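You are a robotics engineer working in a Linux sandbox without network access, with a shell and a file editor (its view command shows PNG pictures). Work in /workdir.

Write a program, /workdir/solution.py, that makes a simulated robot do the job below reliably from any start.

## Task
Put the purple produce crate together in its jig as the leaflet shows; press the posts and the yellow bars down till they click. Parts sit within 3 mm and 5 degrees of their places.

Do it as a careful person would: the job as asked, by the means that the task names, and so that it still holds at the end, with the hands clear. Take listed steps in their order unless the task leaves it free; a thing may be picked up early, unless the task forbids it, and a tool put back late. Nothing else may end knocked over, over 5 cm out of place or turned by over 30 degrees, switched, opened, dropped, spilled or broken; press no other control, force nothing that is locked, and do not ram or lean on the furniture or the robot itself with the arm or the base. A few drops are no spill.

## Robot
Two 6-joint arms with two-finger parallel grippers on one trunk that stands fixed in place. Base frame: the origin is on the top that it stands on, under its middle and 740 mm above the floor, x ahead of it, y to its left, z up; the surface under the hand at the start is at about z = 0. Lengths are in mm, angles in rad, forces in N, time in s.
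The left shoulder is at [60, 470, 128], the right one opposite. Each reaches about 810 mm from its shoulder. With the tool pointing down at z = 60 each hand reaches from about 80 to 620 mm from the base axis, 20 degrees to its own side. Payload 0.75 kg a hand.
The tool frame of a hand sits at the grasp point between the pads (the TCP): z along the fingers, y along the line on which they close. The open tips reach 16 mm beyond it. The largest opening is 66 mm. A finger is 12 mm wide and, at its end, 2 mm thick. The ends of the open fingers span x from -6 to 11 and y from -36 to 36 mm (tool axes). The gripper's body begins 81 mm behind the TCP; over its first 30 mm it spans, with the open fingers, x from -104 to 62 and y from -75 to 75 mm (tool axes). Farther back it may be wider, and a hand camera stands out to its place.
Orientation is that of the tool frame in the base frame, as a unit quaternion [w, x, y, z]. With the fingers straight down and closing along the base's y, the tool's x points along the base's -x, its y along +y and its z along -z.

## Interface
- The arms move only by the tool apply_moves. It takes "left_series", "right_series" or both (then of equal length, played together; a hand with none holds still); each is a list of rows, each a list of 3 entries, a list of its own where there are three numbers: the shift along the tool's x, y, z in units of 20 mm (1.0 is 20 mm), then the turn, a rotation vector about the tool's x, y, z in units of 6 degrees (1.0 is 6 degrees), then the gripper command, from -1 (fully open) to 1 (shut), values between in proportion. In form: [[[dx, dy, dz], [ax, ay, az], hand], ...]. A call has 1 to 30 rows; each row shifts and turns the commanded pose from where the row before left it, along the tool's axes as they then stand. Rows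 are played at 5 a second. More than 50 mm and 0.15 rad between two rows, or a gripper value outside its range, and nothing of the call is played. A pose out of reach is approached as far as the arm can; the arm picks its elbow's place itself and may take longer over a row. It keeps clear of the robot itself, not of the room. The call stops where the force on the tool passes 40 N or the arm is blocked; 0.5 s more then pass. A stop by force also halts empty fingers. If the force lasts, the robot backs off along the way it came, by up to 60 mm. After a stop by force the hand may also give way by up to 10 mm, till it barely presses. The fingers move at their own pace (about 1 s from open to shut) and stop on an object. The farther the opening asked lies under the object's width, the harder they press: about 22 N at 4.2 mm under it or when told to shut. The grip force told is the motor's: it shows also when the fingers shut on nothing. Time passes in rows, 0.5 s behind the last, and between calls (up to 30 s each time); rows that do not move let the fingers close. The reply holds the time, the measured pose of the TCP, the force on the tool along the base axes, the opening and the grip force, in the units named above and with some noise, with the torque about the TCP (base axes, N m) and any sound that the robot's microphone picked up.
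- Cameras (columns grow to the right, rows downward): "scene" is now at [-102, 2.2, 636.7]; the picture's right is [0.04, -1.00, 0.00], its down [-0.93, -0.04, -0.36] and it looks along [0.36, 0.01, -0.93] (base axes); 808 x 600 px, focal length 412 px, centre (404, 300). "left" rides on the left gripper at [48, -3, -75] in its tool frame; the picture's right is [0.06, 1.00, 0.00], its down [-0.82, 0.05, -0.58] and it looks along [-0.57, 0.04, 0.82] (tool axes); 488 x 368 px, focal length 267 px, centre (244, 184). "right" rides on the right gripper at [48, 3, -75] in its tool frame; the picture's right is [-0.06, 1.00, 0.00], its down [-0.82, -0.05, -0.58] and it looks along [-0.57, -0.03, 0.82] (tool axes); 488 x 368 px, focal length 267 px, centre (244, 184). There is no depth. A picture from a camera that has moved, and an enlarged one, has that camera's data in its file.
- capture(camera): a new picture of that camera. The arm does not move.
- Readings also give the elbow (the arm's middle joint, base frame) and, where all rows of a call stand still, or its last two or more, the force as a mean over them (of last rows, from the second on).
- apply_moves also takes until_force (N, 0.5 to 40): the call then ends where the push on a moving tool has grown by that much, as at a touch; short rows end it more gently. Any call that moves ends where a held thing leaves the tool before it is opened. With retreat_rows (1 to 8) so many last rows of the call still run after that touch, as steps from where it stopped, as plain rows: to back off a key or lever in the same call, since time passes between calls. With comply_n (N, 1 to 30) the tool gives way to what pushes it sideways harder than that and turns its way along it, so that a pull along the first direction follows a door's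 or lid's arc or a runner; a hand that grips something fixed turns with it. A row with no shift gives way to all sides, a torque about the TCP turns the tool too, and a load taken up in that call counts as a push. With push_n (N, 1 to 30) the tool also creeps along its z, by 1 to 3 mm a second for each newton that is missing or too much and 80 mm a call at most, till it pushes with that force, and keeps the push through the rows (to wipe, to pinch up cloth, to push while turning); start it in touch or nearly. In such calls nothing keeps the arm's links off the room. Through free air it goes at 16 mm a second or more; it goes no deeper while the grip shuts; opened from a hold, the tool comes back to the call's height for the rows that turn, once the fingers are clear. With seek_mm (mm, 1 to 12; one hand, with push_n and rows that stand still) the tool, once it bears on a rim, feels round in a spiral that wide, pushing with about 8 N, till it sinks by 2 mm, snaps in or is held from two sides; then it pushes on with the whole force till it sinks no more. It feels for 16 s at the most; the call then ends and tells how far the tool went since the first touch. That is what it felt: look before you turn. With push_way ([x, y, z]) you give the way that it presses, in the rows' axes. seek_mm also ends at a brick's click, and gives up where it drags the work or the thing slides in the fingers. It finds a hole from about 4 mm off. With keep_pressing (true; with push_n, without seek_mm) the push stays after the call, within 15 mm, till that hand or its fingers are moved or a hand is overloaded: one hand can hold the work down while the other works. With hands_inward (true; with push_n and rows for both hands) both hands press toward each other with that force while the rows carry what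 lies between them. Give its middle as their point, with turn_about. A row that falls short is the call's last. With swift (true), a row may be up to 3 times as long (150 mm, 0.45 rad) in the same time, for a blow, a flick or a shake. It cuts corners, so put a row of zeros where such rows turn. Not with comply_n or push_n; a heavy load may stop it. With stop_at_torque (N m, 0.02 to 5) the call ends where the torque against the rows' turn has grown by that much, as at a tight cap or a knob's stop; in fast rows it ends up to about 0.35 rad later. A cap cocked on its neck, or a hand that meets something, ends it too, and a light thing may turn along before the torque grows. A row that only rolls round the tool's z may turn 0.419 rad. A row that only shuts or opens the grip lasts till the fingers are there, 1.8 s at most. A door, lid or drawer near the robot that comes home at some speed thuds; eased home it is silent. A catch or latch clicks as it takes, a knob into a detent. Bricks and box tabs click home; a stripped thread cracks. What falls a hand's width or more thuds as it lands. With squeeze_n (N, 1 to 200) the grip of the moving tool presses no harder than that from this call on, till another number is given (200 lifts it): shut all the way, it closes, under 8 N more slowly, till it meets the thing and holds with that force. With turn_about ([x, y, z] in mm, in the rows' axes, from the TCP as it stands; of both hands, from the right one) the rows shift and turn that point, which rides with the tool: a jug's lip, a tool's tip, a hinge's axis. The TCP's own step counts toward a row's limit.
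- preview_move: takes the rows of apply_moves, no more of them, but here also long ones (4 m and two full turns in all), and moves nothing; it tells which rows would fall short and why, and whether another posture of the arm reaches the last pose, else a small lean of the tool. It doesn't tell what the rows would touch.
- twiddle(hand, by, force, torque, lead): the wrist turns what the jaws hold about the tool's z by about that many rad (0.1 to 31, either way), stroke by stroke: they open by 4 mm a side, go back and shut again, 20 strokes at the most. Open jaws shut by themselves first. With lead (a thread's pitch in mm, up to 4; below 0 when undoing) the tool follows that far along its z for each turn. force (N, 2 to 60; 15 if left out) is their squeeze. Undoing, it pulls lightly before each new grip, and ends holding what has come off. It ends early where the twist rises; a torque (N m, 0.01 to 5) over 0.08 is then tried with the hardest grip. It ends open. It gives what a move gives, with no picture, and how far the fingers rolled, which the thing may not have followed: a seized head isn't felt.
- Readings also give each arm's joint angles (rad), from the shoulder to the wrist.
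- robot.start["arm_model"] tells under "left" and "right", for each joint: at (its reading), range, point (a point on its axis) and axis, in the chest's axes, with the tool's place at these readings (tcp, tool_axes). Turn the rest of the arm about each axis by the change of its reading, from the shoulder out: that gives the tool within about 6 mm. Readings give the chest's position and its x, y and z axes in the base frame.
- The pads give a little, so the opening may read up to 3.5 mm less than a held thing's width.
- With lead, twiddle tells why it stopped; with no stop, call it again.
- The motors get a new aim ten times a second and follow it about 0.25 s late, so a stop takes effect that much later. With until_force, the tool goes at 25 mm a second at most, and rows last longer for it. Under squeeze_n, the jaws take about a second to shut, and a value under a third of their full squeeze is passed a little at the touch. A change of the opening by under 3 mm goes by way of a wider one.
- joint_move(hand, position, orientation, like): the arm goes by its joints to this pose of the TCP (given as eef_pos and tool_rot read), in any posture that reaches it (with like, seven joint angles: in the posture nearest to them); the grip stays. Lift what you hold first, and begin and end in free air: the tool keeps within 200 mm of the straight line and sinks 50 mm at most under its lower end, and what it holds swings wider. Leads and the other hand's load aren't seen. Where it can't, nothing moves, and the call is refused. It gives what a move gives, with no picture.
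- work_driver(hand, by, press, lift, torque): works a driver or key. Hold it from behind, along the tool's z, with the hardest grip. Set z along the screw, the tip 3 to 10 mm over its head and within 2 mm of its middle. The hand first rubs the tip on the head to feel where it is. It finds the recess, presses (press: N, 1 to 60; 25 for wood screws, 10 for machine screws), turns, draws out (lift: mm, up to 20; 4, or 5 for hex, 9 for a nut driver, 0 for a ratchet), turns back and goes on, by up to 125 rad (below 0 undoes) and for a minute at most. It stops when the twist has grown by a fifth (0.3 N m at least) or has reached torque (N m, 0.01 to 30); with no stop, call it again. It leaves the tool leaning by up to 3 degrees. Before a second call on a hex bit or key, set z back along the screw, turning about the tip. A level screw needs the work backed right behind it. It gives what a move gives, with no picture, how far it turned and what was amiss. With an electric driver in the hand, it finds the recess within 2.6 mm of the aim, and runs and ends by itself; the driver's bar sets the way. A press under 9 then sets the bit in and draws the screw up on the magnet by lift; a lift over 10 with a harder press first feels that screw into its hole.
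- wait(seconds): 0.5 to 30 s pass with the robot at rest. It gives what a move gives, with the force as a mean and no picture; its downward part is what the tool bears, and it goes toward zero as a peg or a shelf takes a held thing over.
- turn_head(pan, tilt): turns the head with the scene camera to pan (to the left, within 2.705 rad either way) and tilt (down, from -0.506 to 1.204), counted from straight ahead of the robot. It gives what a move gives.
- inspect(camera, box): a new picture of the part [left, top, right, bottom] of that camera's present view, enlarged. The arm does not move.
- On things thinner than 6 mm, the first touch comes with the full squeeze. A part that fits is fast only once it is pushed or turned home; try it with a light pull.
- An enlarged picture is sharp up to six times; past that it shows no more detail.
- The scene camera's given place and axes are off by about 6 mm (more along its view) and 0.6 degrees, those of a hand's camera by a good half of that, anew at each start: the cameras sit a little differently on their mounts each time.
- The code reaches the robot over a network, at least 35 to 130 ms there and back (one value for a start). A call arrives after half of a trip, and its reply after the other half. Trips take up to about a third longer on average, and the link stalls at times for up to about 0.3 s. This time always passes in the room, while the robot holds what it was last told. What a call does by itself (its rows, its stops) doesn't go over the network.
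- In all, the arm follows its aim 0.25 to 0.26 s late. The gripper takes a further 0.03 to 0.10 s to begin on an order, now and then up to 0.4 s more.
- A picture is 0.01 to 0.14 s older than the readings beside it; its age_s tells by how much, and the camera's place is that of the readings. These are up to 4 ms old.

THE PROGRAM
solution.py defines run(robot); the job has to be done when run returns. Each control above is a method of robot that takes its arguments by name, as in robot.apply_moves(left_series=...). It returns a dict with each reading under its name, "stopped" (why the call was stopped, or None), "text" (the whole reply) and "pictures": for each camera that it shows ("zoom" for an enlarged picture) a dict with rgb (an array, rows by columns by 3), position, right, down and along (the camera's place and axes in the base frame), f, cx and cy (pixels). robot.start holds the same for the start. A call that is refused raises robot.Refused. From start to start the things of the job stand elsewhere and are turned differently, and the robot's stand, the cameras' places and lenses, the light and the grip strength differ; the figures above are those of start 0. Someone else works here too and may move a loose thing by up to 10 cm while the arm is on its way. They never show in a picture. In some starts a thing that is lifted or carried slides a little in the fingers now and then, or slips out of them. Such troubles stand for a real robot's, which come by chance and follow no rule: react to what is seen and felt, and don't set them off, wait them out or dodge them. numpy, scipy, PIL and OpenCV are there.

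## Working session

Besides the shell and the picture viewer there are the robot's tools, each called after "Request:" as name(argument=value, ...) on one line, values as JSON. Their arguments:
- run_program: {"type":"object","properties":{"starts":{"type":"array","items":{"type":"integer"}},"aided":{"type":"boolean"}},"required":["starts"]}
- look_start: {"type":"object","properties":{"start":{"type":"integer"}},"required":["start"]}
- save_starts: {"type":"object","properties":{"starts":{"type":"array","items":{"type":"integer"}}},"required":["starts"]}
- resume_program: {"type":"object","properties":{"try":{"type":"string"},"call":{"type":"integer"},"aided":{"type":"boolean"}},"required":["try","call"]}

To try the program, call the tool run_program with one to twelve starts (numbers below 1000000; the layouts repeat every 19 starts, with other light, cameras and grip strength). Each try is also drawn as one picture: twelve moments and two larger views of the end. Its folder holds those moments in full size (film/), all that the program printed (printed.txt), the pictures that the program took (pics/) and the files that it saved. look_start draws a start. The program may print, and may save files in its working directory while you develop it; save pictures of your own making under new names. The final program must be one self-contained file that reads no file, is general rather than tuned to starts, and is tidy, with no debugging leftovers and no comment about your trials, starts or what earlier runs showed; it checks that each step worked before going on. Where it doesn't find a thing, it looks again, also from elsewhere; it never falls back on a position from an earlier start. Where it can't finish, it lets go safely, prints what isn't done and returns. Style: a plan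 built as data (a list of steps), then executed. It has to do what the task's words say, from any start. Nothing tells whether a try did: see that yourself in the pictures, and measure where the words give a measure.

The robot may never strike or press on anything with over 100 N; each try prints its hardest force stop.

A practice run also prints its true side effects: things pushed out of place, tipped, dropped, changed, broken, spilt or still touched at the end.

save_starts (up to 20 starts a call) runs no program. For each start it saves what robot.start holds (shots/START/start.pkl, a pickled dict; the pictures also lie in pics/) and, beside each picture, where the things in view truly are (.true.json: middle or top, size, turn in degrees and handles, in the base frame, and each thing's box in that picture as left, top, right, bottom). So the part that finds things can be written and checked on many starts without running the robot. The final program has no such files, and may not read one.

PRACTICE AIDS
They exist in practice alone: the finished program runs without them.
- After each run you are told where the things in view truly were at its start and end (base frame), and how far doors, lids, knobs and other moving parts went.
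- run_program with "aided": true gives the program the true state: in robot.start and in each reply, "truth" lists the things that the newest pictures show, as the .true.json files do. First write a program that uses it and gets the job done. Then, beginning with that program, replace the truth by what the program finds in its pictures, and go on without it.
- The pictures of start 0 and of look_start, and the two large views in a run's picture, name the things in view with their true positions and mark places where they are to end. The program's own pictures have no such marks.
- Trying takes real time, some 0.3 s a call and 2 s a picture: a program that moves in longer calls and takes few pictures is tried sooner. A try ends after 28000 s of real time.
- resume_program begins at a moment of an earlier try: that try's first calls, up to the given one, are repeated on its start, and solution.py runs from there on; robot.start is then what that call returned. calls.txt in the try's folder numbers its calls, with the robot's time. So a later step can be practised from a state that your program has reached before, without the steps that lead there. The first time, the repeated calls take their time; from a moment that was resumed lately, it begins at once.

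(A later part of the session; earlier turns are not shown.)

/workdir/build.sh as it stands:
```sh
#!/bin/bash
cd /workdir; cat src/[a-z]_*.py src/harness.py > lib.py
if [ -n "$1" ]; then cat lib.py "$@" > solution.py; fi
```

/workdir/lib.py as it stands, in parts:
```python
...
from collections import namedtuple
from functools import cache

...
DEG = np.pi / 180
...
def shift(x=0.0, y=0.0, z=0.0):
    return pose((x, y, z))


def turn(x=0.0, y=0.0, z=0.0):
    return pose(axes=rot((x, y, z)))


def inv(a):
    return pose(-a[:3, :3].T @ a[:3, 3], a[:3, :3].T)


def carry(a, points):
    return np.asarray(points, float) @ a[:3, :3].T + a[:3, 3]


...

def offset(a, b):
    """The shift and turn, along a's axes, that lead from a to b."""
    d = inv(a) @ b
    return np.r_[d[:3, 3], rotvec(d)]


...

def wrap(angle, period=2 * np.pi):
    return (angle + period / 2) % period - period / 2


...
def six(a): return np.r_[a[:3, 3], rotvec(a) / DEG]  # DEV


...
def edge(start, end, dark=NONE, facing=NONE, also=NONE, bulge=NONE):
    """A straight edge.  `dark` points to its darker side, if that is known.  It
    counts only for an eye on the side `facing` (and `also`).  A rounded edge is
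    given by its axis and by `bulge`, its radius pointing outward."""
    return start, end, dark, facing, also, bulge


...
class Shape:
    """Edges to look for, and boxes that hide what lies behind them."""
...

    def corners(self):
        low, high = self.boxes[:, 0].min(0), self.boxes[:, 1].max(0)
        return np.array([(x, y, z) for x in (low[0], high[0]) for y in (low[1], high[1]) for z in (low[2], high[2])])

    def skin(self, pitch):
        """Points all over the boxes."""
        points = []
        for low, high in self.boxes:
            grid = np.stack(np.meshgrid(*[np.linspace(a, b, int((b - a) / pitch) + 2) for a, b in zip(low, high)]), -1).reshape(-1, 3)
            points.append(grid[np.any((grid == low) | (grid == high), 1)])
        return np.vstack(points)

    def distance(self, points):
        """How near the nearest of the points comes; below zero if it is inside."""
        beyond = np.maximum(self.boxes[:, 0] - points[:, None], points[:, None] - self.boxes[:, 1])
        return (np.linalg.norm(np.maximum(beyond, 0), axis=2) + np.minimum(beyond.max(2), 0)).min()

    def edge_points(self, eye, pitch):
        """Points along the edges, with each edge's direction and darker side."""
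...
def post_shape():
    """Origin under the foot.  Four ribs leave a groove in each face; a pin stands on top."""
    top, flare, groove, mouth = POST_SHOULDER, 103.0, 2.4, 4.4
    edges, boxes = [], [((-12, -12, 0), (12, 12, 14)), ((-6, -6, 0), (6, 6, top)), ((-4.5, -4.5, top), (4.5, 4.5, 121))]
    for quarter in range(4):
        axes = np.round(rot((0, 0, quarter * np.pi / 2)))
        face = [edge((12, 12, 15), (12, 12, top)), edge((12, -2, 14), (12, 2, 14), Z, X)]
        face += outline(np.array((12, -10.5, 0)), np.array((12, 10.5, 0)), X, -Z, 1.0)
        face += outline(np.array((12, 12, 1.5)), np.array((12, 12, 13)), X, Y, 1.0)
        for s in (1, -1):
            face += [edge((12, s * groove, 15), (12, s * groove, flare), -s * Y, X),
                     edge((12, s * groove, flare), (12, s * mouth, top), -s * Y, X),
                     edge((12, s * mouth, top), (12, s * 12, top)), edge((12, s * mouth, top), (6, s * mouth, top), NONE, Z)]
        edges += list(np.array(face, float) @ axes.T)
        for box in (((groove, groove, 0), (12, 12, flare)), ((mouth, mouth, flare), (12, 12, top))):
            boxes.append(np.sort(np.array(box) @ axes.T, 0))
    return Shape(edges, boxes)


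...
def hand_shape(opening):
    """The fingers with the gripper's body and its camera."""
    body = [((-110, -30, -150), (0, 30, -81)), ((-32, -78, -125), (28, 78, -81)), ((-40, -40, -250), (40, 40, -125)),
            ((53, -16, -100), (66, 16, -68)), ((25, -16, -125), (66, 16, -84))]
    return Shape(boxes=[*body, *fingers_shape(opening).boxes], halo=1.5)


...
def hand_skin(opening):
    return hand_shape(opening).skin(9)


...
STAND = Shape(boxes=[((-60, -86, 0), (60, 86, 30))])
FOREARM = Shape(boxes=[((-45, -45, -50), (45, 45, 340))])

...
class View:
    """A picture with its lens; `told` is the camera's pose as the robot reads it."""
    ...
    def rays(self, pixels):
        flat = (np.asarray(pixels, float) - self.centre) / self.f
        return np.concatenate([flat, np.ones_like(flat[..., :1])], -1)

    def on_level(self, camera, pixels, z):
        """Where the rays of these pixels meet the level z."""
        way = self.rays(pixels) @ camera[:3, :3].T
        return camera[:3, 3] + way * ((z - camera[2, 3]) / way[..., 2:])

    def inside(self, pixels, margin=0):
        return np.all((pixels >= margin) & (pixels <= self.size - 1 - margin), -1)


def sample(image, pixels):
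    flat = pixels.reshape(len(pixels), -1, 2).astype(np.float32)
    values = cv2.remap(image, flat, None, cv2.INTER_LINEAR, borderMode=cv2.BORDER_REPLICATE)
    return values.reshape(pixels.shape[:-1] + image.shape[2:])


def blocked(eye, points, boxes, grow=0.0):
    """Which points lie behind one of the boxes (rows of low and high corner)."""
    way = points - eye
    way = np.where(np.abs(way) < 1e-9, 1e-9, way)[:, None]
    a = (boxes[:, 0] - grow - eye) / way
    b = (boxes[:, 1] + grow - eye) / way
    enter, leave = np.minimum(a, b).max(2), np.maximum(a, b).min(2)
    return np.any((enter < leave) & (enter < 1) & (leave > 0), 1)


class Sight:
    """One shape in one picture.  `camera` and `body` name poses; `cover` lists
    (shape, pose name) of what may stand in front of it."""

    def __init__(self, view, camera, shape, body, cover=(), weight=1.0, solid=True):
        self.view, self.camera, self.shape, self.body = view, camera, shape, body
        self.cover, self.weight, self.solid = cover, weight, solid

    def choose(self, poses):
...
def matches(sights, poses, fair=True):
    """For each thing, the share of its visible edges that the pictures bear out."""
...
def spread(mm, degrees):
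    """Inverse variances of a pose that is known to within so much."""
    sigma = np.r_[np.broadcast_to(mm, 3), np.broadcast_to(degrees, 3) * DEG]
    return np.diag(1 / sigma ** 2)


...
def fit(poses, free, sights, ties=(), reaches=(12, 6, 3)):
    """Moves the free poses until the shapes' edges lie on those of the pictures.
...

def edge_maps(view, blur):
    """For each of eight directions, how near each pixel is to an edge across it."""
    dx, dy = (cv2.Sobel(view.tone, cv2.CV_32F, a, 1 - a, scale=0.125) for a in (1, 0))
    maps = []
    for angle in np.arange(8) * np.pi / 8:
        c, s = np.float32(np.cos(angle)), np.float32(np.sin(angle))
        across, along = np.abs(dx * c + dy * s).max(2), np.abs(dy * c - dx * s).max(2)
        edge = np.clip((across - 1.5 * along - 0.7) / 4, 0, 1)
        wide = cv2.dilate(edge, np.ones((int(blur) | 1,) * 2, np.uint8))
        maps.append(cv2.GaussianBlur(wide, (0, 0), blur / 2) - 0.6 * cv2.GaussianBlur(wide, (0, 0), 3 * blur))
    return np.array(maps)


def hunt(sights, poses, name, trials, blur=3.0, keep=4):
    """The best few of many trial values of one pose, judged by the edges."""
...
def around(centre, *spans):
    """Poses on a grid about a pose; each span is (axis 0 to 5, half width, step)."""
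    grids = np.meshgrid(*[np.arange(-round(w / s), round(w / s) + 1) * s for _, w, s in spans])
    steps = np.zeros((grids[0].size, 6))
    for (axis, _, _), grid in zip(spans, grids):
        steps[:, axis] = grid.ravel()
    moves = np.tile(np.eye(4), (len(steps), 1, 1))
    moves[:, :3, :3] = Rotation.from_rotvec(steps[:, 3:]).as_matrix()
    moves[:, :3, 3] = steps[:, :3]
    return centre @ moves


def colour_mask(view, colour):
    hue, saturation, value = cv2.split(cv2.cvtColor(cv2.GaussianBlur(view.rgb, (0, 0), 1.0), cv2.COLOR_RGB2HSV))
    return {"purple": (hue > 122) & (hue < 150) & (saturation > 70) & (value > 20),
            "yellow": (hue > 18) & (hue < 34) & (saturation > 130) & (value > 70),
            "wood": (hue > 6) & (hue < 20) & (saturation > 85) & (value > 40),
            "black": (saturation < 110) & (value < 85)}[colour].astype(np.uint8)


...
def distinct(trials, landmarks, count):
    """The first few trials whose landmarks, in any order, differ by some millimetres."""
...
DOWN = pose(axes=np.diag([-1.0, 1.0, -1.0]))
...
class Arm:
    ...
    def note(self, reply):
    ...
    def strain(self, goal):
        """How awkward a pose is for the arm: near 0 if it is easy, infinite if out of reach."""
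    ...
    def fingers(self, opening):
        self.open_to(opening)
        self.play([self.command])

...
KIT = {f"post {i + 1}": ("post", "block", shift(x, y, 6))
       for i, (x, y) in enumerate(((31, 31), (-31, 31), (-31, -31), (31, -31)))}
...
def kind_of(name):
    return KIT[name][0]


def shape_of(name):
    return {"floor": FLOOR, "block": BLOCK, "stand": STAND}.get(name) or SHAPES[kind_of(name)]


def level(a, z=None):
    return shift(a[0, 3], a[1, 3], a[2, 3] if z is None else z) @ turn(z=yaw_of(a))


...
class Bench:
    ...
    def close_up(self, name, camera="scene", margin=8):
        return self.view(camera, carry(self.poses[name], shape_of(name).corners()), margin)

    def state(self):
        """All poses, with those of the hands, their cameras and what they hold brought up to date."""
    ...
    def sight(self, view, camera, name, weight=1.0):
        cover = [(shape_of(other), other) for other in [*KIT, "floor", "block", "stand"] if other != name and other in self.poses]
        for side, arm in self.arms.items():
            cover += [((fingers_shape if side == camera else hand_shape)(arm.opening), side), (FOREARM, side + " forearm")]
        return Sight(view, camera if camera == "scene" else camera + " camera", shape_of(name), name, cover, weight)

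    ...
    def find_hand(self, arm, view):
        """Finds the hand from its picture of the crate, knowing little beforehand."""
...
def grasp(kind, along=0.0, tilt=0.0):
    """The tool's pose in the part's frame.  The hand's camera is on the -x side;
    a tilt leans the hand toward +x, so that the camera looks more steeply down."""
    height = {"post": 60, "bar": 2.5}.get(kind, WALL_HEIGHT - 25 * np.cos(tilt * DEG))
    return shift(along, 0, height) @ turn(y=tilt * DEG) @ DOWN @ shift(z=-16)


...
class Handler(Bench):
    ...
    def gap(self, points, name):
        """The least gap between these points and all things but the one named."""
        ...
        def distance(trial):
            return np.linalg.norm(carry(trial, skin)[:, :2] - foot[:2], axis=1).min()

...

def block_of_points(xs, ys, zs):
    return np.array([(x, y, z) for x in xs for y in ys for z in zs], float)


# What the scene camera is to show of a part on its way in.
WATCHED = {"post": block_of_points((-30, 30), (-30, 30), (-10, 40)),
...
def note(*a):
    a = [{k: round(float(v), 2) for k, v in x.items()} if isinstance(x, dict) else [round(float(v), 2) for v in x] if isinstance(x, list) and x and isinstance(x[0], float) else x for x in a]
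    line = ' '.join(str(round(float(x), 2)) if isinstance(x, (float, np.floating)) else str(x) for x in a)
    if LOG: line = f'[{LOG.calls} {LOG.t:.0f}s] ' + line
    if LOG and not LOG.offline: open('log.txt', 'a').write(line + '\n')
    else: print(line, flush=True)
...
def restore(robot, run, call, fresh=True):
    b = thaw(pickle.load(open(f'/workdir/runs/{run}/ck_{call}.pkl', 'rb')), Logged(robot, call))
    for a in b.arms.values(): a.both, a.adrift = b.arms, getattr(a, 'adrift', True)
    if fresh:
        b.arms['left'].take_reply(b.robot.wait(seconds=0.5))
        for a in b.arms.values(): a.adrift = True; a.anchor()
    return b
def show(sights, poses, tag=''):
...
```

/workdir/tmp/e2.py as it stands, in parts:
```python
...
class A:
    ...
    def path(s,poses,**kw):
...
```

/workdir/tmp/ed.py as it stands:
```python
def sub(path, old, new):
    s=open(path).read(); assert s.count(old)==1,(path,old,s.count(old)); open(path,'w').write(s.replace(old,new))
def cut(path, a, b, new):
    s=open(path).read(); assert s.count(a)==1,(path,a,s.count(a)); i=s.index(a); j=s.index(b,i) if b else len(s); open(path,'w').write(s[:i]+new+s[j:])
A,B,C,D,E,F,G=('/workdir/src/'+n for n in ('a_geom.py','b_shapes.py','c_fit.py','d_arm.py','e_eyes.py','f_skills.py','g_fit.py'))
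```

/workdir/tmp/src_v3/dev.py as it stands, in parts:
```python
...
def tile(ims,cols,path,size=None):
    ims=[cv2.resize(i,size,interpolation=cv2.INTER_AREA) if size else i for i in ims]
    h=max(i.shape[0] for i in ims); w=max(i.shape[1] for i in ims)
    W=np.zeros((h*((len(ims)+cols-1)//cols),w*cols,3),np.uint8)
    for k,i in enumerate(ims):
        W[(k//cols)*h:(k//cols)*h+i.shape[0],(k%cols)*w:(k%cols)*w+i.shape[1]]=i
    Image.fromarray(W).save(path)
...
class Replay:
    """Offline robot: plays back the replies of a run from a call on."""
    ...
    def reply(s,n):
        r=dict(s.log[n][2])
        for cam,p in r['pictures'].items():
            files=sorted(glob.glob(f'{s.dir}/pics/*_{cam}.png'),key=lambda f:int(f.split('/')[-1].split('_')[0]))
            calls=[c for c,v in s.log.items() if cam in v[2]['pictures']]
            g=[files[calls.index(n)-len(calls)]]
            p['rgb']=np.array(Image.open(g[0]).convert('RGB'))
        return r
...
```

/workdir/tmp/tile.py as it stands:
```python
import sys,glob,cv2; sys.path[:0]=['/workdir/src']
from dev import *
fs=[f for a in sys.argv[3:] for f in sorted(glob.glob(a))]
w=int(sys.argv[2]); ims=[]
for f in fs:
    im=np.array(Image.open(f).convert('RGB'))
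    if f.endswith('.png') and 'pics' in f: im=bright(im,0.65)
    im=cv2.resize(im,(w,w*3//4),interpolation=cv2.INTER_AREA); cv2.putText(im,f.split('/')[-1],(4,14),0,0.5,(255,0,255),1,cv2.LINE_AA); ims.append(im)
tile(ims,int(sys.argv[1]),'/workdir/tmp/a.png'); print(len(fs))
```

View /workdir/tmp/a.png

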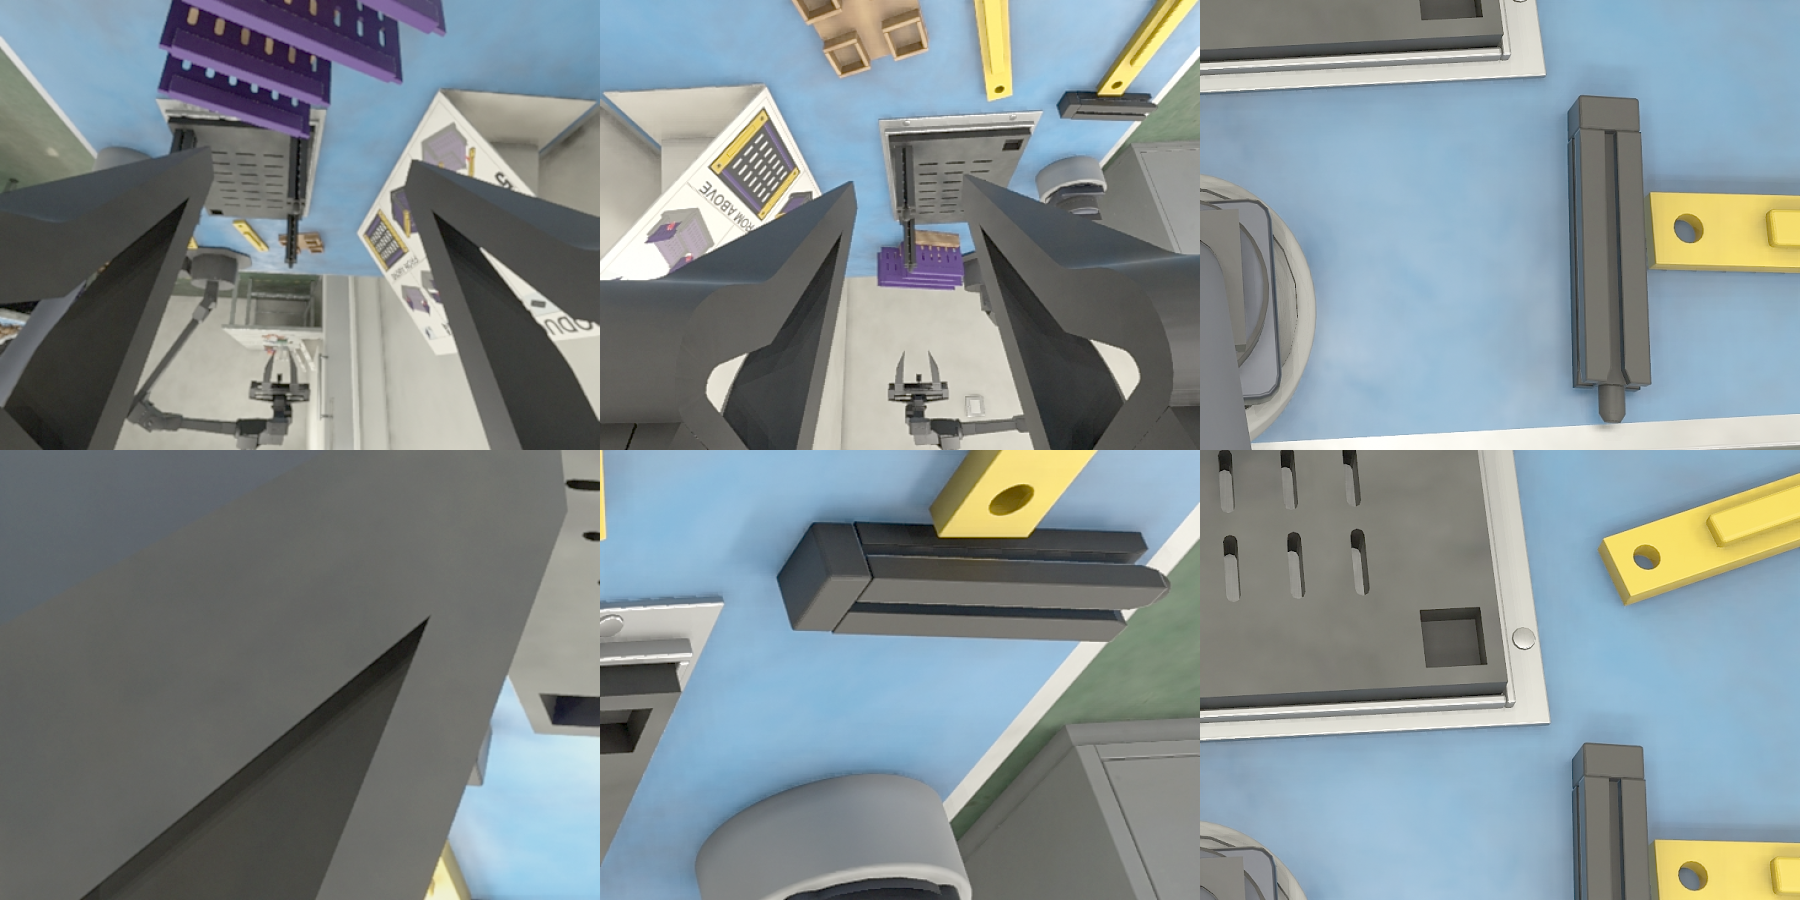

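```bash
cd /workdir; python3 - <<'E'
import sys; sys.path.insert(0,'tmp')
from ed import *
# shapes
sub(B,"""    edges, boxes = [], [((-12, -12, 0), (12, 12, 14)),""","""    edges = [edge((0, 0, top + 1), (0, 0, top + 10), bulge=(s * 3.2, s * 3.2, 0)) for s in (1, -1)]
    boxes = [((-12, -12, 0), (12, 12, 14)),""")
sub(B,"""    def corners(self):
        low, high = self.boxes[:, 0].min(0), self.boxes[:, 1].max(0)
        return np.array([(x, y, z) for x in (low[0], high[0]) for y in (low[1], high[1]) for z in (low[2], high[2])])
""","""    def corners(self):
        return lattice(*zip(self.boxes[:, 0].min(0), self.boxes[:, 1].max(0)))

    def middle(self):
        return self.corners().mean(0)

    def facets(self):
        \"\"\"The faces of the box round it all, in small pieces: their middles (from the box's own) and their normals times their areas.\"\"\"
        size, points, normals = np.ptp(self.corners(), axis=0), [], []
        counts = np.clip(np.round(size / 8), 1, 12).astype(int)
        steps = [(np.arange(n) + 0.5) * length / n - length / 2 for n, length in zip(counts, size)]
        for axis in range(3):
            for sign in (1, -1):
                face = lattice(*steps[:axis], [sign * size[axis] / 2], *steps[axis + 1:])
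                points += list(face)
                normals += [sign * np.eye(3)[axis] * size.min() / size[axis] / len(face)] * len(face)
        return np.float32(points), np.float32(normals)
""")
sub(B,"""            grid = np.stack(np.meshgrid(*[np.linspace(a, b, int((b - a) / pitch) + 2) for a, b in zip(low, high)]), -1).reshape(-1, 3)
""","""            grid = lattice(*[np.linspace(a, b, int((b - a) / pitch) + 2) for a, b in zip(low, high)])
""")
sub(B,"""FOREARM =""","""GROUND = Shape(boxes=[((-95, -135, -24), (95, 135, 0)), ((-101, -141, -24), (101, 141, -8)), ((-109, -149, -24), (109, 149, -20)),
                      ((-900, -900, -200), (900, 900, -24))])  # the crate's floor, its jig and the table
FOREARM =""")
sub(A,"""def wrap(""","""def lattice(xs, ys, zs):
    return np.array([(x, y, z) for x in xs for y in ys for z in zs], float)


def wrap(""")
s=open(G).read()
s=s.replace("""def block_of_points(xs, ys, zs):
    return np.array([(x, y, z) for x in xs for y in ys for z in zs], float)


""","").replace("block_of_points","lattice"); open(G,'w').write(s)
# pictures
cut(C,"def blocked(","class Sight",'''def entry(eye, ways, boxes, grow=0.0):
    """At how many times its length each ray enters one of the boxes (rows of low and high corner)."""
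    ways = np.where(np.abs(ways) < 1e-9, 1e-9, ways)[:, None]
    a = (boxes[:, 0] - grow - eye) / ways
    b = (boxes[:, 1] + grow - eye) / ways
    enter, leave = np.minimum(a, b).max(2), np.maximum(a, b).min(2)
    return np.where((enter < leave) & (leave > 0), enter, 1e4).min(1)


def blocked(eye, points, boxes, grow=0.0):
    return entry(eye, points - eye, boxes, grow) < 1


''')
sub(C,"def edge_maps(view, blur):","@lru_cache(4)\ndef edge_maps(view, blur):")
sub(A,"from functools import cache","from functools import cache, lru_cache")
sub(C,"""    moves = np.tile(np.eye(4), (len(steps), 1, 1))
    moves[:, :3, :3] = Rotation.from_rotvec(steps[:, 3:]).as_matrix()
    moves[:, :3, 3] = steps[:, :3]
    return centre @ moves
""","""    return centre @ moves(steps)
""")
sub(A,"""def offset(a, b):""","""def moves(steps):
    \"\"\"Poses for many rows of shift and turn.\"\"\"
    out = np.tile(np.eye(4), (len(steps), 1, 1))
    out[:, :3, :3] = Rotation.from_rotvec(steps[:, 3:]).as_matrix()
    out[:, :3, 3] = steps[:, :3]
    return out


def offset(a, b):""")
open(C,'a').write('''

class Clue:
    """What a picture tells of where a stray part of some colour can be.

    `things` lists the shape, pose and colour of all that is known to be there;
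    `before` is a picture from the same place, taken before the part strayed."""

    def __init__(self, view, camera, colour, things, before=None):
        self.view, self.camera = view, camera
        pixels = np.stack(np.meshgrid(*[np.arange(0.5, length, 2) for length in view.size]), -1)
        ways = view.rays(pixels).reshape(-1, 3) @ camera[:3, :3].T
        depths = np.array([entry(carry(inv(place), camera[:3, 3]), ways @ place[:3, :3], shape.boxes, 1.5) for shape, place, _ in things])
        alike = np.array([other == colour for _, _, other in things])[depths.argmin(0)]
        self.depth, alike = (cv2.resize(np.float32(values).reshape(pixels.shape[:2]), view.size, interpolation=cv2.INTER_NEAREST)
                             for values in (depths.min(0), alike))
        alike = cv2.dilate(alike, np.ones((5, 5), np.uint8)) > 0
        if before is None:
            worth = np.where(alike, 0, 0.3 if colour == "black" else 0.6)
        else:
            change = np.clip((np.abs(view.tone - before.tone).max(2) - 5) / 8, -0.3, 1)
            worth = np.where(alike, np.minimum(change, 0.5), change if colour == "black" else 1)
        shown = cv2.morphologyEx(colour_mask(view, colour), cv2.MORPH_CLOSE, np.ones((5, 5), np.uint8))
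        self.worth = cv2.GaussianBlur(np.float32(np.where(shown, worth, -1)), (0, 0), 1.2)

    def seeds(self, count, chance):
        """Points over the table, at any likely height, that lie behind promising pixels."""
        pixels = np.argwhere(self.worth > 0.2)[:, ::-1]
        if not len(pixels):
            return np.zeros((0, 3))
        points = self.view.on_level(self.camera, chance.choice(pixels, 8 * count), chance.triangular(0, 10, 140, (8 * count, 1)))
        return points[over_table(points)][:count]

    def scores(self, trials, points, normals):
        """How much of what is promising each trial pose covers, less what it should not cover."""
        seen = np.float32(inv(self.camera) @ trials)
        axes = seen[:, :3, :3].transpose(0, 2, 1)
        local = points @ axes + seen[:, None, :3, 3]
        area = np.maximum(-np.sum(normals @ axes * local, 2), 0) / np.linalg.norm(local, axis=2)
        at = self.view.pixels(local)
        shown = self.view.inside(at) & (sample(self.depth, at) > local[..., 2] - 8)
        return np.sum(area * np.where(shown, sample(self.worth, at), -0.05), 1)


def over_table(points):
    return (np.abs(points[:, 0] - 220) < 300) & (np.abs(points[:, 1]) < 600)


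def fit_outline(clues, shape):
    """Poses at which a shape covers what the clues point to, the best first, by climbing from many random ones."""
    chance, (points, normals) = np.random.default_rng(0), shape.facets()

    def scores(trials):
        lowest = (trials[:, 2, :3] @ points.T).min(1) + trials[:, 2, 3]
        parts = np.array_split(trials, 1 + len(trials) // 3000)
        return (sum(np.concatenate([clue.scores(part, points, normals) for part in parts]) for clue in clues)
                + np.minimum(lowest + 2, 0) / 40 - np.maximum(lowest, 0) / 1500)

    seeds = np.vstack([clue.seeds(2000, chance) for clue in clues])
    if not len(seeds):
        return []
    flat = Rotation.from_euler("xz", np.column_stack([chance.integers(0, 2, len(seeds)) * np.pi / 2, chance.uniform(0, np.pi, len(seeds))]))
    trials = moves(np.vstack([np.hstack([seeds, turns.as_rotvec()]) for turns in (flat, Rotation.random(len(seeds), random_state=0))]))
    trials = trials[np.argsort(-scores(trials))[:80]]
    for count, size in zip((80, 80, 80, 60, 60, 40, 40, 30, 30, 30, 30, 30), np.geomspace(18, 1.5, 12)):
        steps = chance.normal(size=(count, 50, 6)) * size * np.r_[[1] * 3, [DEG] * 3] * chance.uniform(0.2, 1, (count, 50, 1))
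        steps[:, 0] = 0
        young = trials[:count, None] @ moves(steps.reshape(-1, 6)).reshape(count, 50, 4, 4)
        worth = scores(young.reshape(-1, 4, 4)).reshape(count, 50)
        trials = young[np.arange(count), worth.argmax(1)][np.argsort(-worth.max(1))]
    note('outline', np.sort(worth.max(1))[::-5])
    return distinct(trials, lambda trial: carry(trial, shape.corners() - shape.middle()), 5)
''')
# eyes
sub(E,"""def level(""","""def colour_of(name):
    return {"post": "black", "floo": "black", "bar ": "yellow", "long": "purple", "shor": "purple"}.get(name[:4])


def level(""")
open(E,'a').write('''
    def clue(self, camera, colour):
        view, poses = self.view(camera), self.state()
        things = [(shape_of(name), poses[name], colour_of(name)) for name in [*KIT, "floor", "block", "stand"] if name in poses]
        things += [(hand_shape(arm.opening), arm.tool, "black") for arm in self.arms.values()]
        if camera == "scene":
            return Clue(view, poses["scene"], colour, things, self.before)
        self.find_hand(self.arms[camera], view)
        return Clue(view, self.state()[camera + " camera"], colour, things)

    def fit_stray(self, name, starts):
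        """Tries these poses of a part against close pictures of all three cameras, and takes the best if it will do."""
        self.poses[name] = starts[0]
        views = {camera: self.close_up(name, camera, 20) for camera in self.lens}
        sights = [self.sight(view, camera, name) for camera, view in views.items()]
        poses, results = self.state(), []
        for start in starts:
            start = hunt(sights, {**poses, name: start}, name, around(start, (0, 9, 1.5), (1, 9, 1.5), (2, 9, 1.5)), 7, 1)[0]
            found = fit({**poses, name: start}, [name], sights, [(None, name, start, spread(8, 8))], (16, 12, 8, 5, 3))[0]
            results.append((matches(sights, found)[name], found[name]))
        match, self.poses[name] = max(results, key=lambda result: result[0])
        note('fit_stray', name, [r[0] for r in results], six(self.poses[name] @ shift(*shape_of(name).middle()))); show(sights, self.state(), 'stray')
        if match < 0.45:
            del self.poses[name]
        return name in self.poses

    def find_stray(self, name, clues):
        """Finds a part however it lies."""
        shape = shape_of(name)
        flips = [turn(x=k * np.pi / 2) for k in range(0, 4, 1 if kind_of(name) == "bar" else 2)]
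        self.poses.pop(name, None)
        outlines = fit_outline(clues, shape)
        for o in outlines: note('  ', six(o))  # DEV
        return bool(outlines) and self.fit_stray(name, [o @ flip @ shift(*-shape.middle()) for o in outlines for flip in flips])
''')
E
cat > tmp/x1.py <<'E'
def run(robot):
    b=restore(robot,'018_start52',206)
    if not getattr(robot,'offline',0) is True: b.before=None
    import sys; sys.path.insert(0,'/workdir/src'); import dev
    b.before=View(dev.Replay('018_start52').reply(180)['pictures']['scene'])
    for a in b.arms.values(): a.fingers(66)
    t=time.time()
    clues=[b.clue(c,'black') for c in b.lens]; note(time.time()-t)
    for k,c in enumerate(clues): cv2.imwrite(f'clue{k}.png',np.uint8(127+127*c.worth))
    note(b.find_stray('post 2',clues),time.time()-t)
E
./build.sh tmp/x1.py; python3 -c "import lib"
```

```text
(no output)
```

Request:
resume_program(try="018_start52", call=206)

```text
start 52: the program ran to its end; ended at 387 s after 11 calls; force stops 0; side effects: none; picture: runs/020_start52/film.png
truly, at the start (base frame, mm): long crate wall middle [261.0, 369.0, 55.0], turned -20.0 degrees; long crate wall middle [246.0, 327.0, 55.0], turned -20.0 degrees; short crate wall middle [231.0, 286.0, 55.0], turned -20.0 degrees; short crate wall middle [216.0, 245.0, 55.0], turned -20.0 degrees; corner post middle [266.0, -277.0, 67.0], turned -74.0 degrees; corner post middle [325.0, -260.0, 67.0], turned -74.0 degrees; corner post middle [282.0, -337.0, 67.0], turned -74.0 degrees; corner post middle [342.0, -320.0, 67.0], turned -74.0 degrees; stacking bar middle [20.0, -274.0, 10.0], turned -4.0 degrees; stacking bar middle [181.0, -275.0, 10.0], turned 16.0 degrees; leaflet middle [525.0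, -12.0, 133.0], turned -91.0 degrees; crate floor middle [199.0, 0.0, 14.0], turned -90.0 degrees; post block middle [304.0, -299.0, 10.0], turned -74.0 degrees; wall stand middle [239.0, 309.0, 15.0], turned -110.0 degrees
truly, at the end (base frame, mm): long crate wall middle [261.0, 369.0, 55.0], turned -20.0 degrees; long crate wall middle [246.0, 327.0, 55.0], turned -20.0 degrees; short crate wall middle [231.0, 286.0, 55.0], turned -20.0 degrees; short crate wall middle [216.0, 245.0, 55.0], turned -20.0 degrees; corner post middle [273.0, 115.0, 71.0], turned 90.0 degrees; corner post middle [274.0, -115.0, 71.0], turned 180.0 degrees; corner post middle [123.0, 115.0, 71.0], turned 89.0 degrees; corner post middle [16.0, -167.0, 12.0], turned -97.0 degrees; stacking bar middle [20.0, -275.0, 10.0], turned -4.0 degrees; stacking bar middle [181.0, -275.0, 10.0], turned 16.0 degrees; wall stand middle [239.0, 309.0, 15.0], turned -110.0 degrees; post block middle [304.0, -299.0, 10.0], turned -74.0 degrees
```

```bash
cd /workdir; cat runs/020_start52/log.txt | cut -c1-200; python3 tmp/tile.py 3 600 runs/020_start52/clue*.png runs/020_start52/show/*
```

```text
[207 378s]    anchor left True [ 0.8  -0.25 -8.27  1.63  3.61  2.14]
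[208 379s]    anchor right True [ -4.94   0.09 -19.59   5.93   2.41  -0.98]
[213 382s] find_hand right [0.77, 0.77, 0.77] [ 0.49  0.19 -0.44 -0.1  -0.12  0.18]
[214 382s] find_hand left [0.72, 0.72, 0.72] [ 0.04  1.05 -0.1   0.01 -0.04  0.34]
[214 382s] 7.1
[214 382s] outline [0.28 0.27 0.25 0.24 0.22 0.21]
[214 382s]    [   5.64 -152.87   52.14   98.45 -107.12  -25.74]
[214 382s]    [   4.75 -150.58   60.44   46.68   14.98  166.43]
[214 382s]    [   3.39 -147.72   70.43   44.29   16.48  162.62]
[214 382s]    [  13.35 -156.79   39.95  -80.49   17.06  154.08]
[214 382s]    [  14.02 -158.1    36.57  -55.37  -37.51   75.46]
[217 382s] fit_stray post 2 [0.27, 0.23, 0.3, 0.33, 0.25, 0.33, 0.33, 0.4, 0.36, 0.27] [  16.56 -159.97   27.34   11.05  121.96  -11.74]
[217 382s] False 14.04
6
```

View /workdir/tmp/a.png

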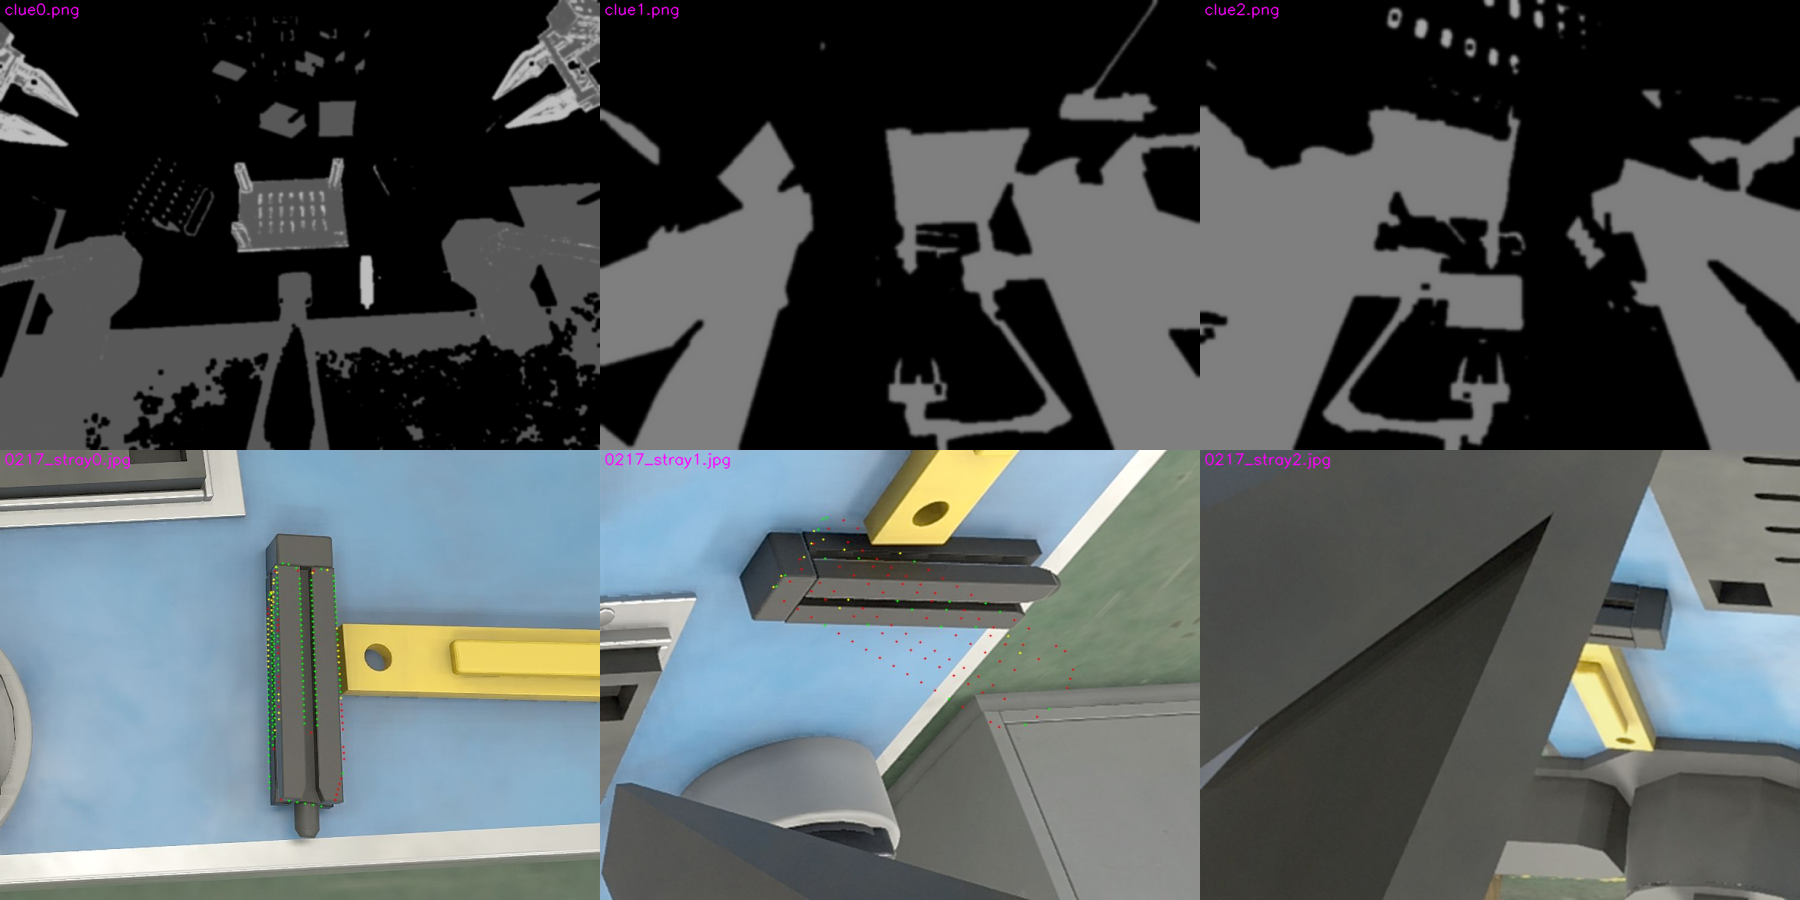

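```bash
cd /workdir; python3 - <<'E'
import sys; sys.path.insert(0,'tmp')
from ed import *
sub(C,"[depths.argmin(0)]\n","[depths.argmin(0)] & (depths.min(0) < 2000)\n")
sub(E,"""things += [(hand_shape(arm.opening), arm.tool, "black") for arm in self.arms.values()]""","""things += [((fingers_shape if side == camera else hand_shape)(arm.opening), arm.tool, "black") for side, arm in self.arms.items()]""")
sub(C,"""    ways = np.where(np.abs(ways) < 1e-9, 1e-9, ways)[:, None]
    a = (boxes[:, 0] - grow - eye) / ways
    b = (boxes[:, 1] + grow - eye) / ways
    enter, leave = np.minimum(a, b).max(2), np.maximum(a, b).min(2)
    return np.where((enter < leave) & (leave > 0), enter, 1e4).min(1)
""","""    ways = np.float32(np.where(np.abs(ways) < 1e-9, 1e-9, ways).T.copy()[:, None])
    a = np.float32(boxes[:, 0] - grow - eye).T[..., None] / ways
    b = np.float32(boxes[:, 1] + grow - eye).T[..., None] / ways
    enter, leave = np.minimum(a, b).max(0), np.maximum(a, b).min(0)
    return np.where((enter < leave) & (leave > 0), enter, 1e4).min(0)
""")
E
./build.sh tmp/x1.py; rm -rf tmp/show; cat > tmp/t31.py <<'E'
import sys; sys.path.insert(0,'src'); sys.path.insert(0,'.')
import dev, solution as S
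S.run(dev.Replay('020_start52',206))
E
python3 tmp/t31.py | cut -c1-200; python3 tmp/tile.py 3 600 clue*.png tmp/show/*; rm clue*.png
```

```text
[207 378s]    anchor left True [ 0.8  -0.25 -8.27  1.63  3.61  2.14]
[208 379s]    anchor right True [ -4.94   0.09 -19.59   5.93   2.41  -0.98]
[213 382s] find_hand right [0.77, 0.77, 0.77] [ 0.49  0.19 -0.44 -0.1  -0.12  0.18]
[214 382s] find_hand left [0.72, 0.72, 0.72] [ 0.04  1.05 -0.1   0.01 -0.04  0.34]
[214 382s] 1.25
[214 382s] outline [0.75 0.72 0.52 0.37 0.22 0.22]
[214 382s]    [  10.94 -162.69   15.16 -101.17  -38.75   91.96]
[214 382s]    [  11.38 -163.05   11.79   67.6    66.51   60.59]
[214 382s]    [  11.9  -162.96   12.96   81.69   54.16   74.05]
[214 382s]    [   3.76 -144.68   83.2   -47.97   36.15  -90.76]
[214 382s]    [   0.22 -141.31   92.99   96.74 -115.    -18.28]
[217 382s] fit_stray post 2 [0.31, 0.27, 0.48, 0.67, 0.49, 0.68, 0.26, 0.31, 0.32, 0.28] [  12.42 -162.65   12.36  -72.62  -64.01   64.66]
[217 382s] True 4.6
6
```

View /workdir/tmp/a.png

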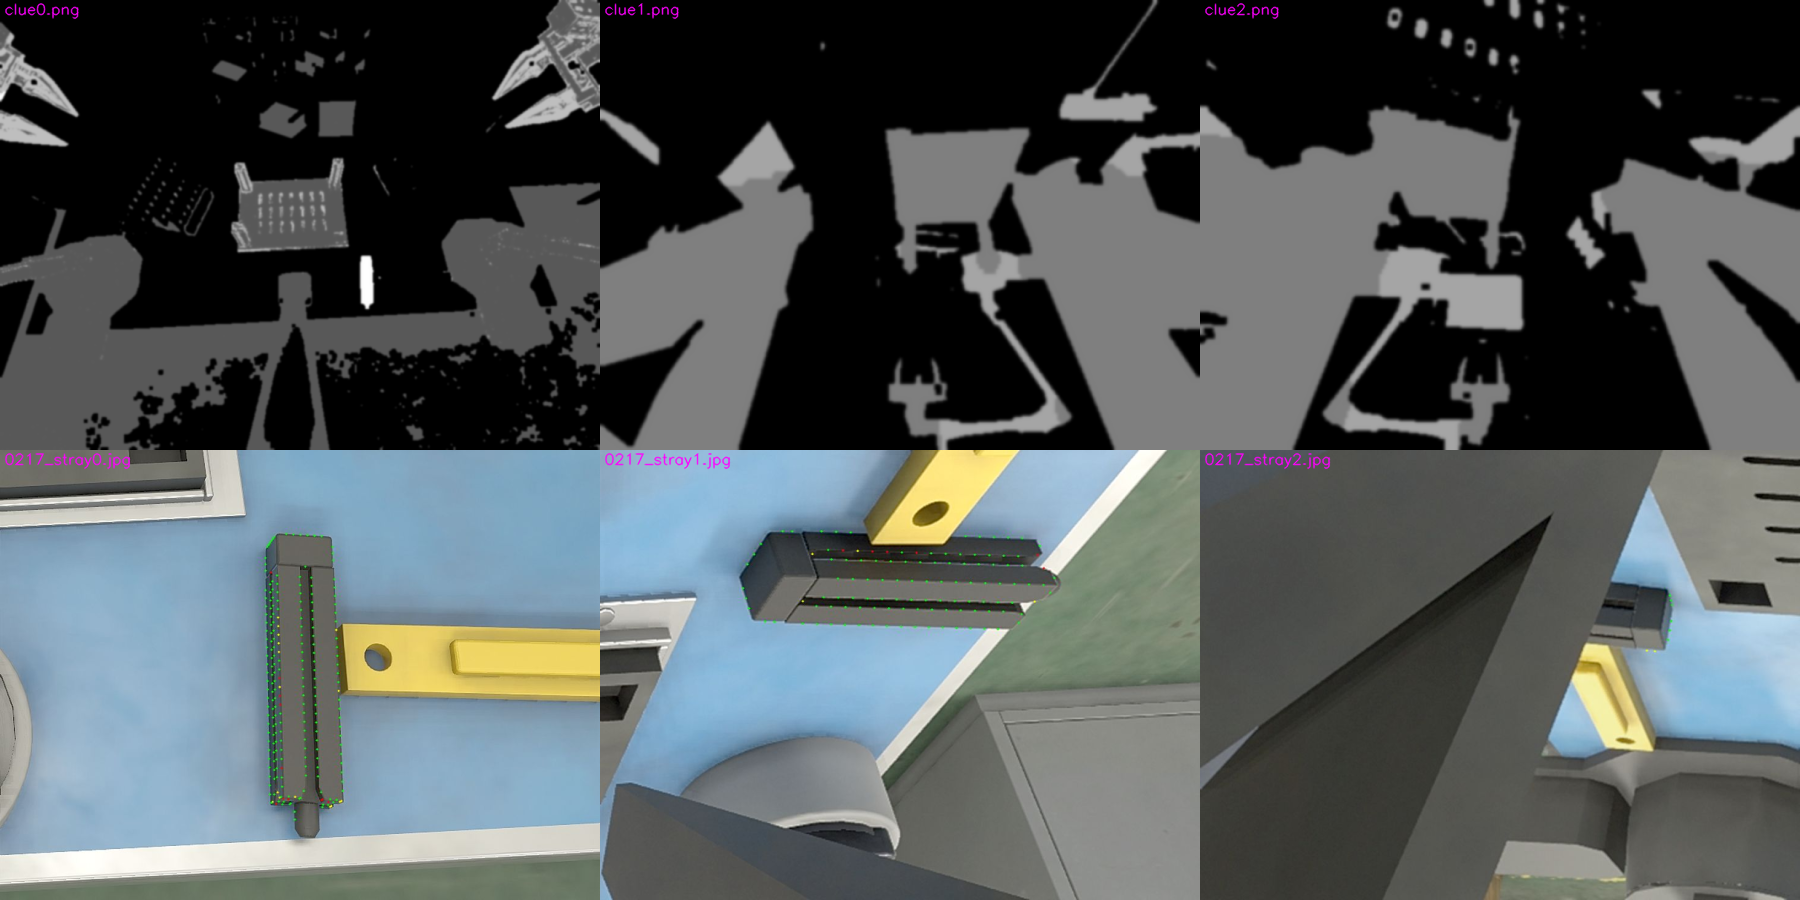

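```bash
cd /workdir; for r in 018_start41 018_start45; do grep -B32 -A8 ' taken ' runs/$r/log.txt | grep -E 'measure|taken|find_hand|SLID' | cut -c1-190; done; python3 - <<'E'
from lib import *
import time
k='short wall'
G=grasp(k,42,45); T=turn(z=np.pi)@grasp(k,18,20)
print(hand_shape(30).distance(carry(inv(G)@T,hand_skin(30))), len(hand_skin(30)))
import sys; sys.path.insert(0,'src'); import dev
b=restore(dev.Replay('018_start52',190),'018_start52',190,False); a=b.arms['left']
t=time.time()
for i in range(50): s=a.strain(shift(200,100,300)@turn(x=-0.7)@DOWN)
print(s,(time.time()-t)/50)
t=time.time()
for i in range(50): s=b.gap(carry(shift(200,100,300)@DOWN,hand_skin(30)),'x')
print(s,(time.time()-t)/50)
E
```

```text
[345 615s] find_hand right [0.73, 0.73, 0.73] [-0.21  0.4   0.14  0.02  0.02  0.03]
[345 615s] measure short wall 2 [0.63, 0.67, 0.63, 0.75] hold [ 2.51 -0.52 -0.56 -0.68 -0.86 -0.17] tool [-0.57  0.45  0.52 -0.1   0.26  0.25]
[351 629s] find_hand right [0.7, 0.7] [ 0.76 -0.03 -0.62  0.03  0.04 -0.18]
[351 629s] measure short wall 2 [0.7, 0.7, 0.7, 0.68] hold [ 0.59 -0.09 -0.12  0.13 -0.41 -0.08] tool [-0.47  0.28  0.46 -0.03  0.07 -0.04]
[355 633s] find_hand right [0.72, 0.73] [ 0.2  -0.58  0.12  0.11 -0.16  0.03]
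[355 633s] measure short wall 2 [0.74, 0.74, 0.74, 0.69] hold [ 0.09 -0.01  0.14  0.04 -0.11  0.  ] tool [-0.28  0.11  0.25  0.    0.06 -0.02]
[357 639s] taken 5.6 [-2.22 -0.59  2.33  0.25 -0.53 -0.17]
[365 658s] find_hand left [0.73, 0.73] [-0.    0.62  0.04 -0.06 -0.32  0.19]
[365 658s] measure short wall 2 [0.77, 0.79, 0.77, 0.72] hold [-0.99 -0.42  0.71 -0.15  0.31 -0.11] tool [-0.23 -0.42 -0.53 -0.22 -0.11  0.07]
[369 661s] find_hand left [0.72, 0.72, 0.72] [0.15 0.22 0.17 0.   0.05 0.14]
[348 611s] find_hand right [0.76, 0.76, 0.76] [-0.4   0.46  0.07  0.05  0.06  0.1 ]
[348 611s] measure short wall 1 [0.67, 0.66, 0.67, 0.83] hold [ 0.31 -0.26 -0.13 -0.03 -0.32  0.09] tool [-0.08  0.03  0.47 -0.24  0.12  0.13]
[354 626s] find_hand right [0.6, 0.6] [ 0.03 -0.21 -1.35  0.18 -0.2   0.06]
[354 626s] measure short wall 1 [0.7, 0.7, 0.7, 0.65] hold [ 0.08  0.12 -0.21  0.09 -0.17 -0.11] tool [-0.21  0.06  0.2   0.06  0.04 -0.  ]
[358 629s] find_hand right [0.63, 0.63] [ 0.48 -0.37 -0.09  0.07  0.04  0.06]
[358 629s] measure short wall 1 [0.71, 0.71, 0.71, 0.68] hold [-0.02  0.07 -0.15  0.06 -0.04  0.06] tool [-0.07 -0.21  0.07  0.06  0.12 -0.03]
[360 636s] taken 6.0 [-0.46  0.31  1.13 -0.15 -0.05  0.24]
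[368 654s] find_hand left [0.8, 0.8, 0.8] [ 0.28  0.33  0.36  0.11 -0.17 -0.1 ]
[368 654s] measure short wall 1 [0.87, 0.87, 0.87, 0.8] hold [-0.2  -0.13  0.48 -0.63  0.23 -0.22] tool [-0.18 -0.6  -0.08 -0.36 -0.   -0.13]
[372 658s] find_hand left [0.82, 0.82, 0.82] [-0.1   0.23  0.37  0.03 -0.15  0.08]
40.77928837386409 2574
0.07197103673160575 0.0014521074295043945
163.9105932683924 0.013727731704711914
```

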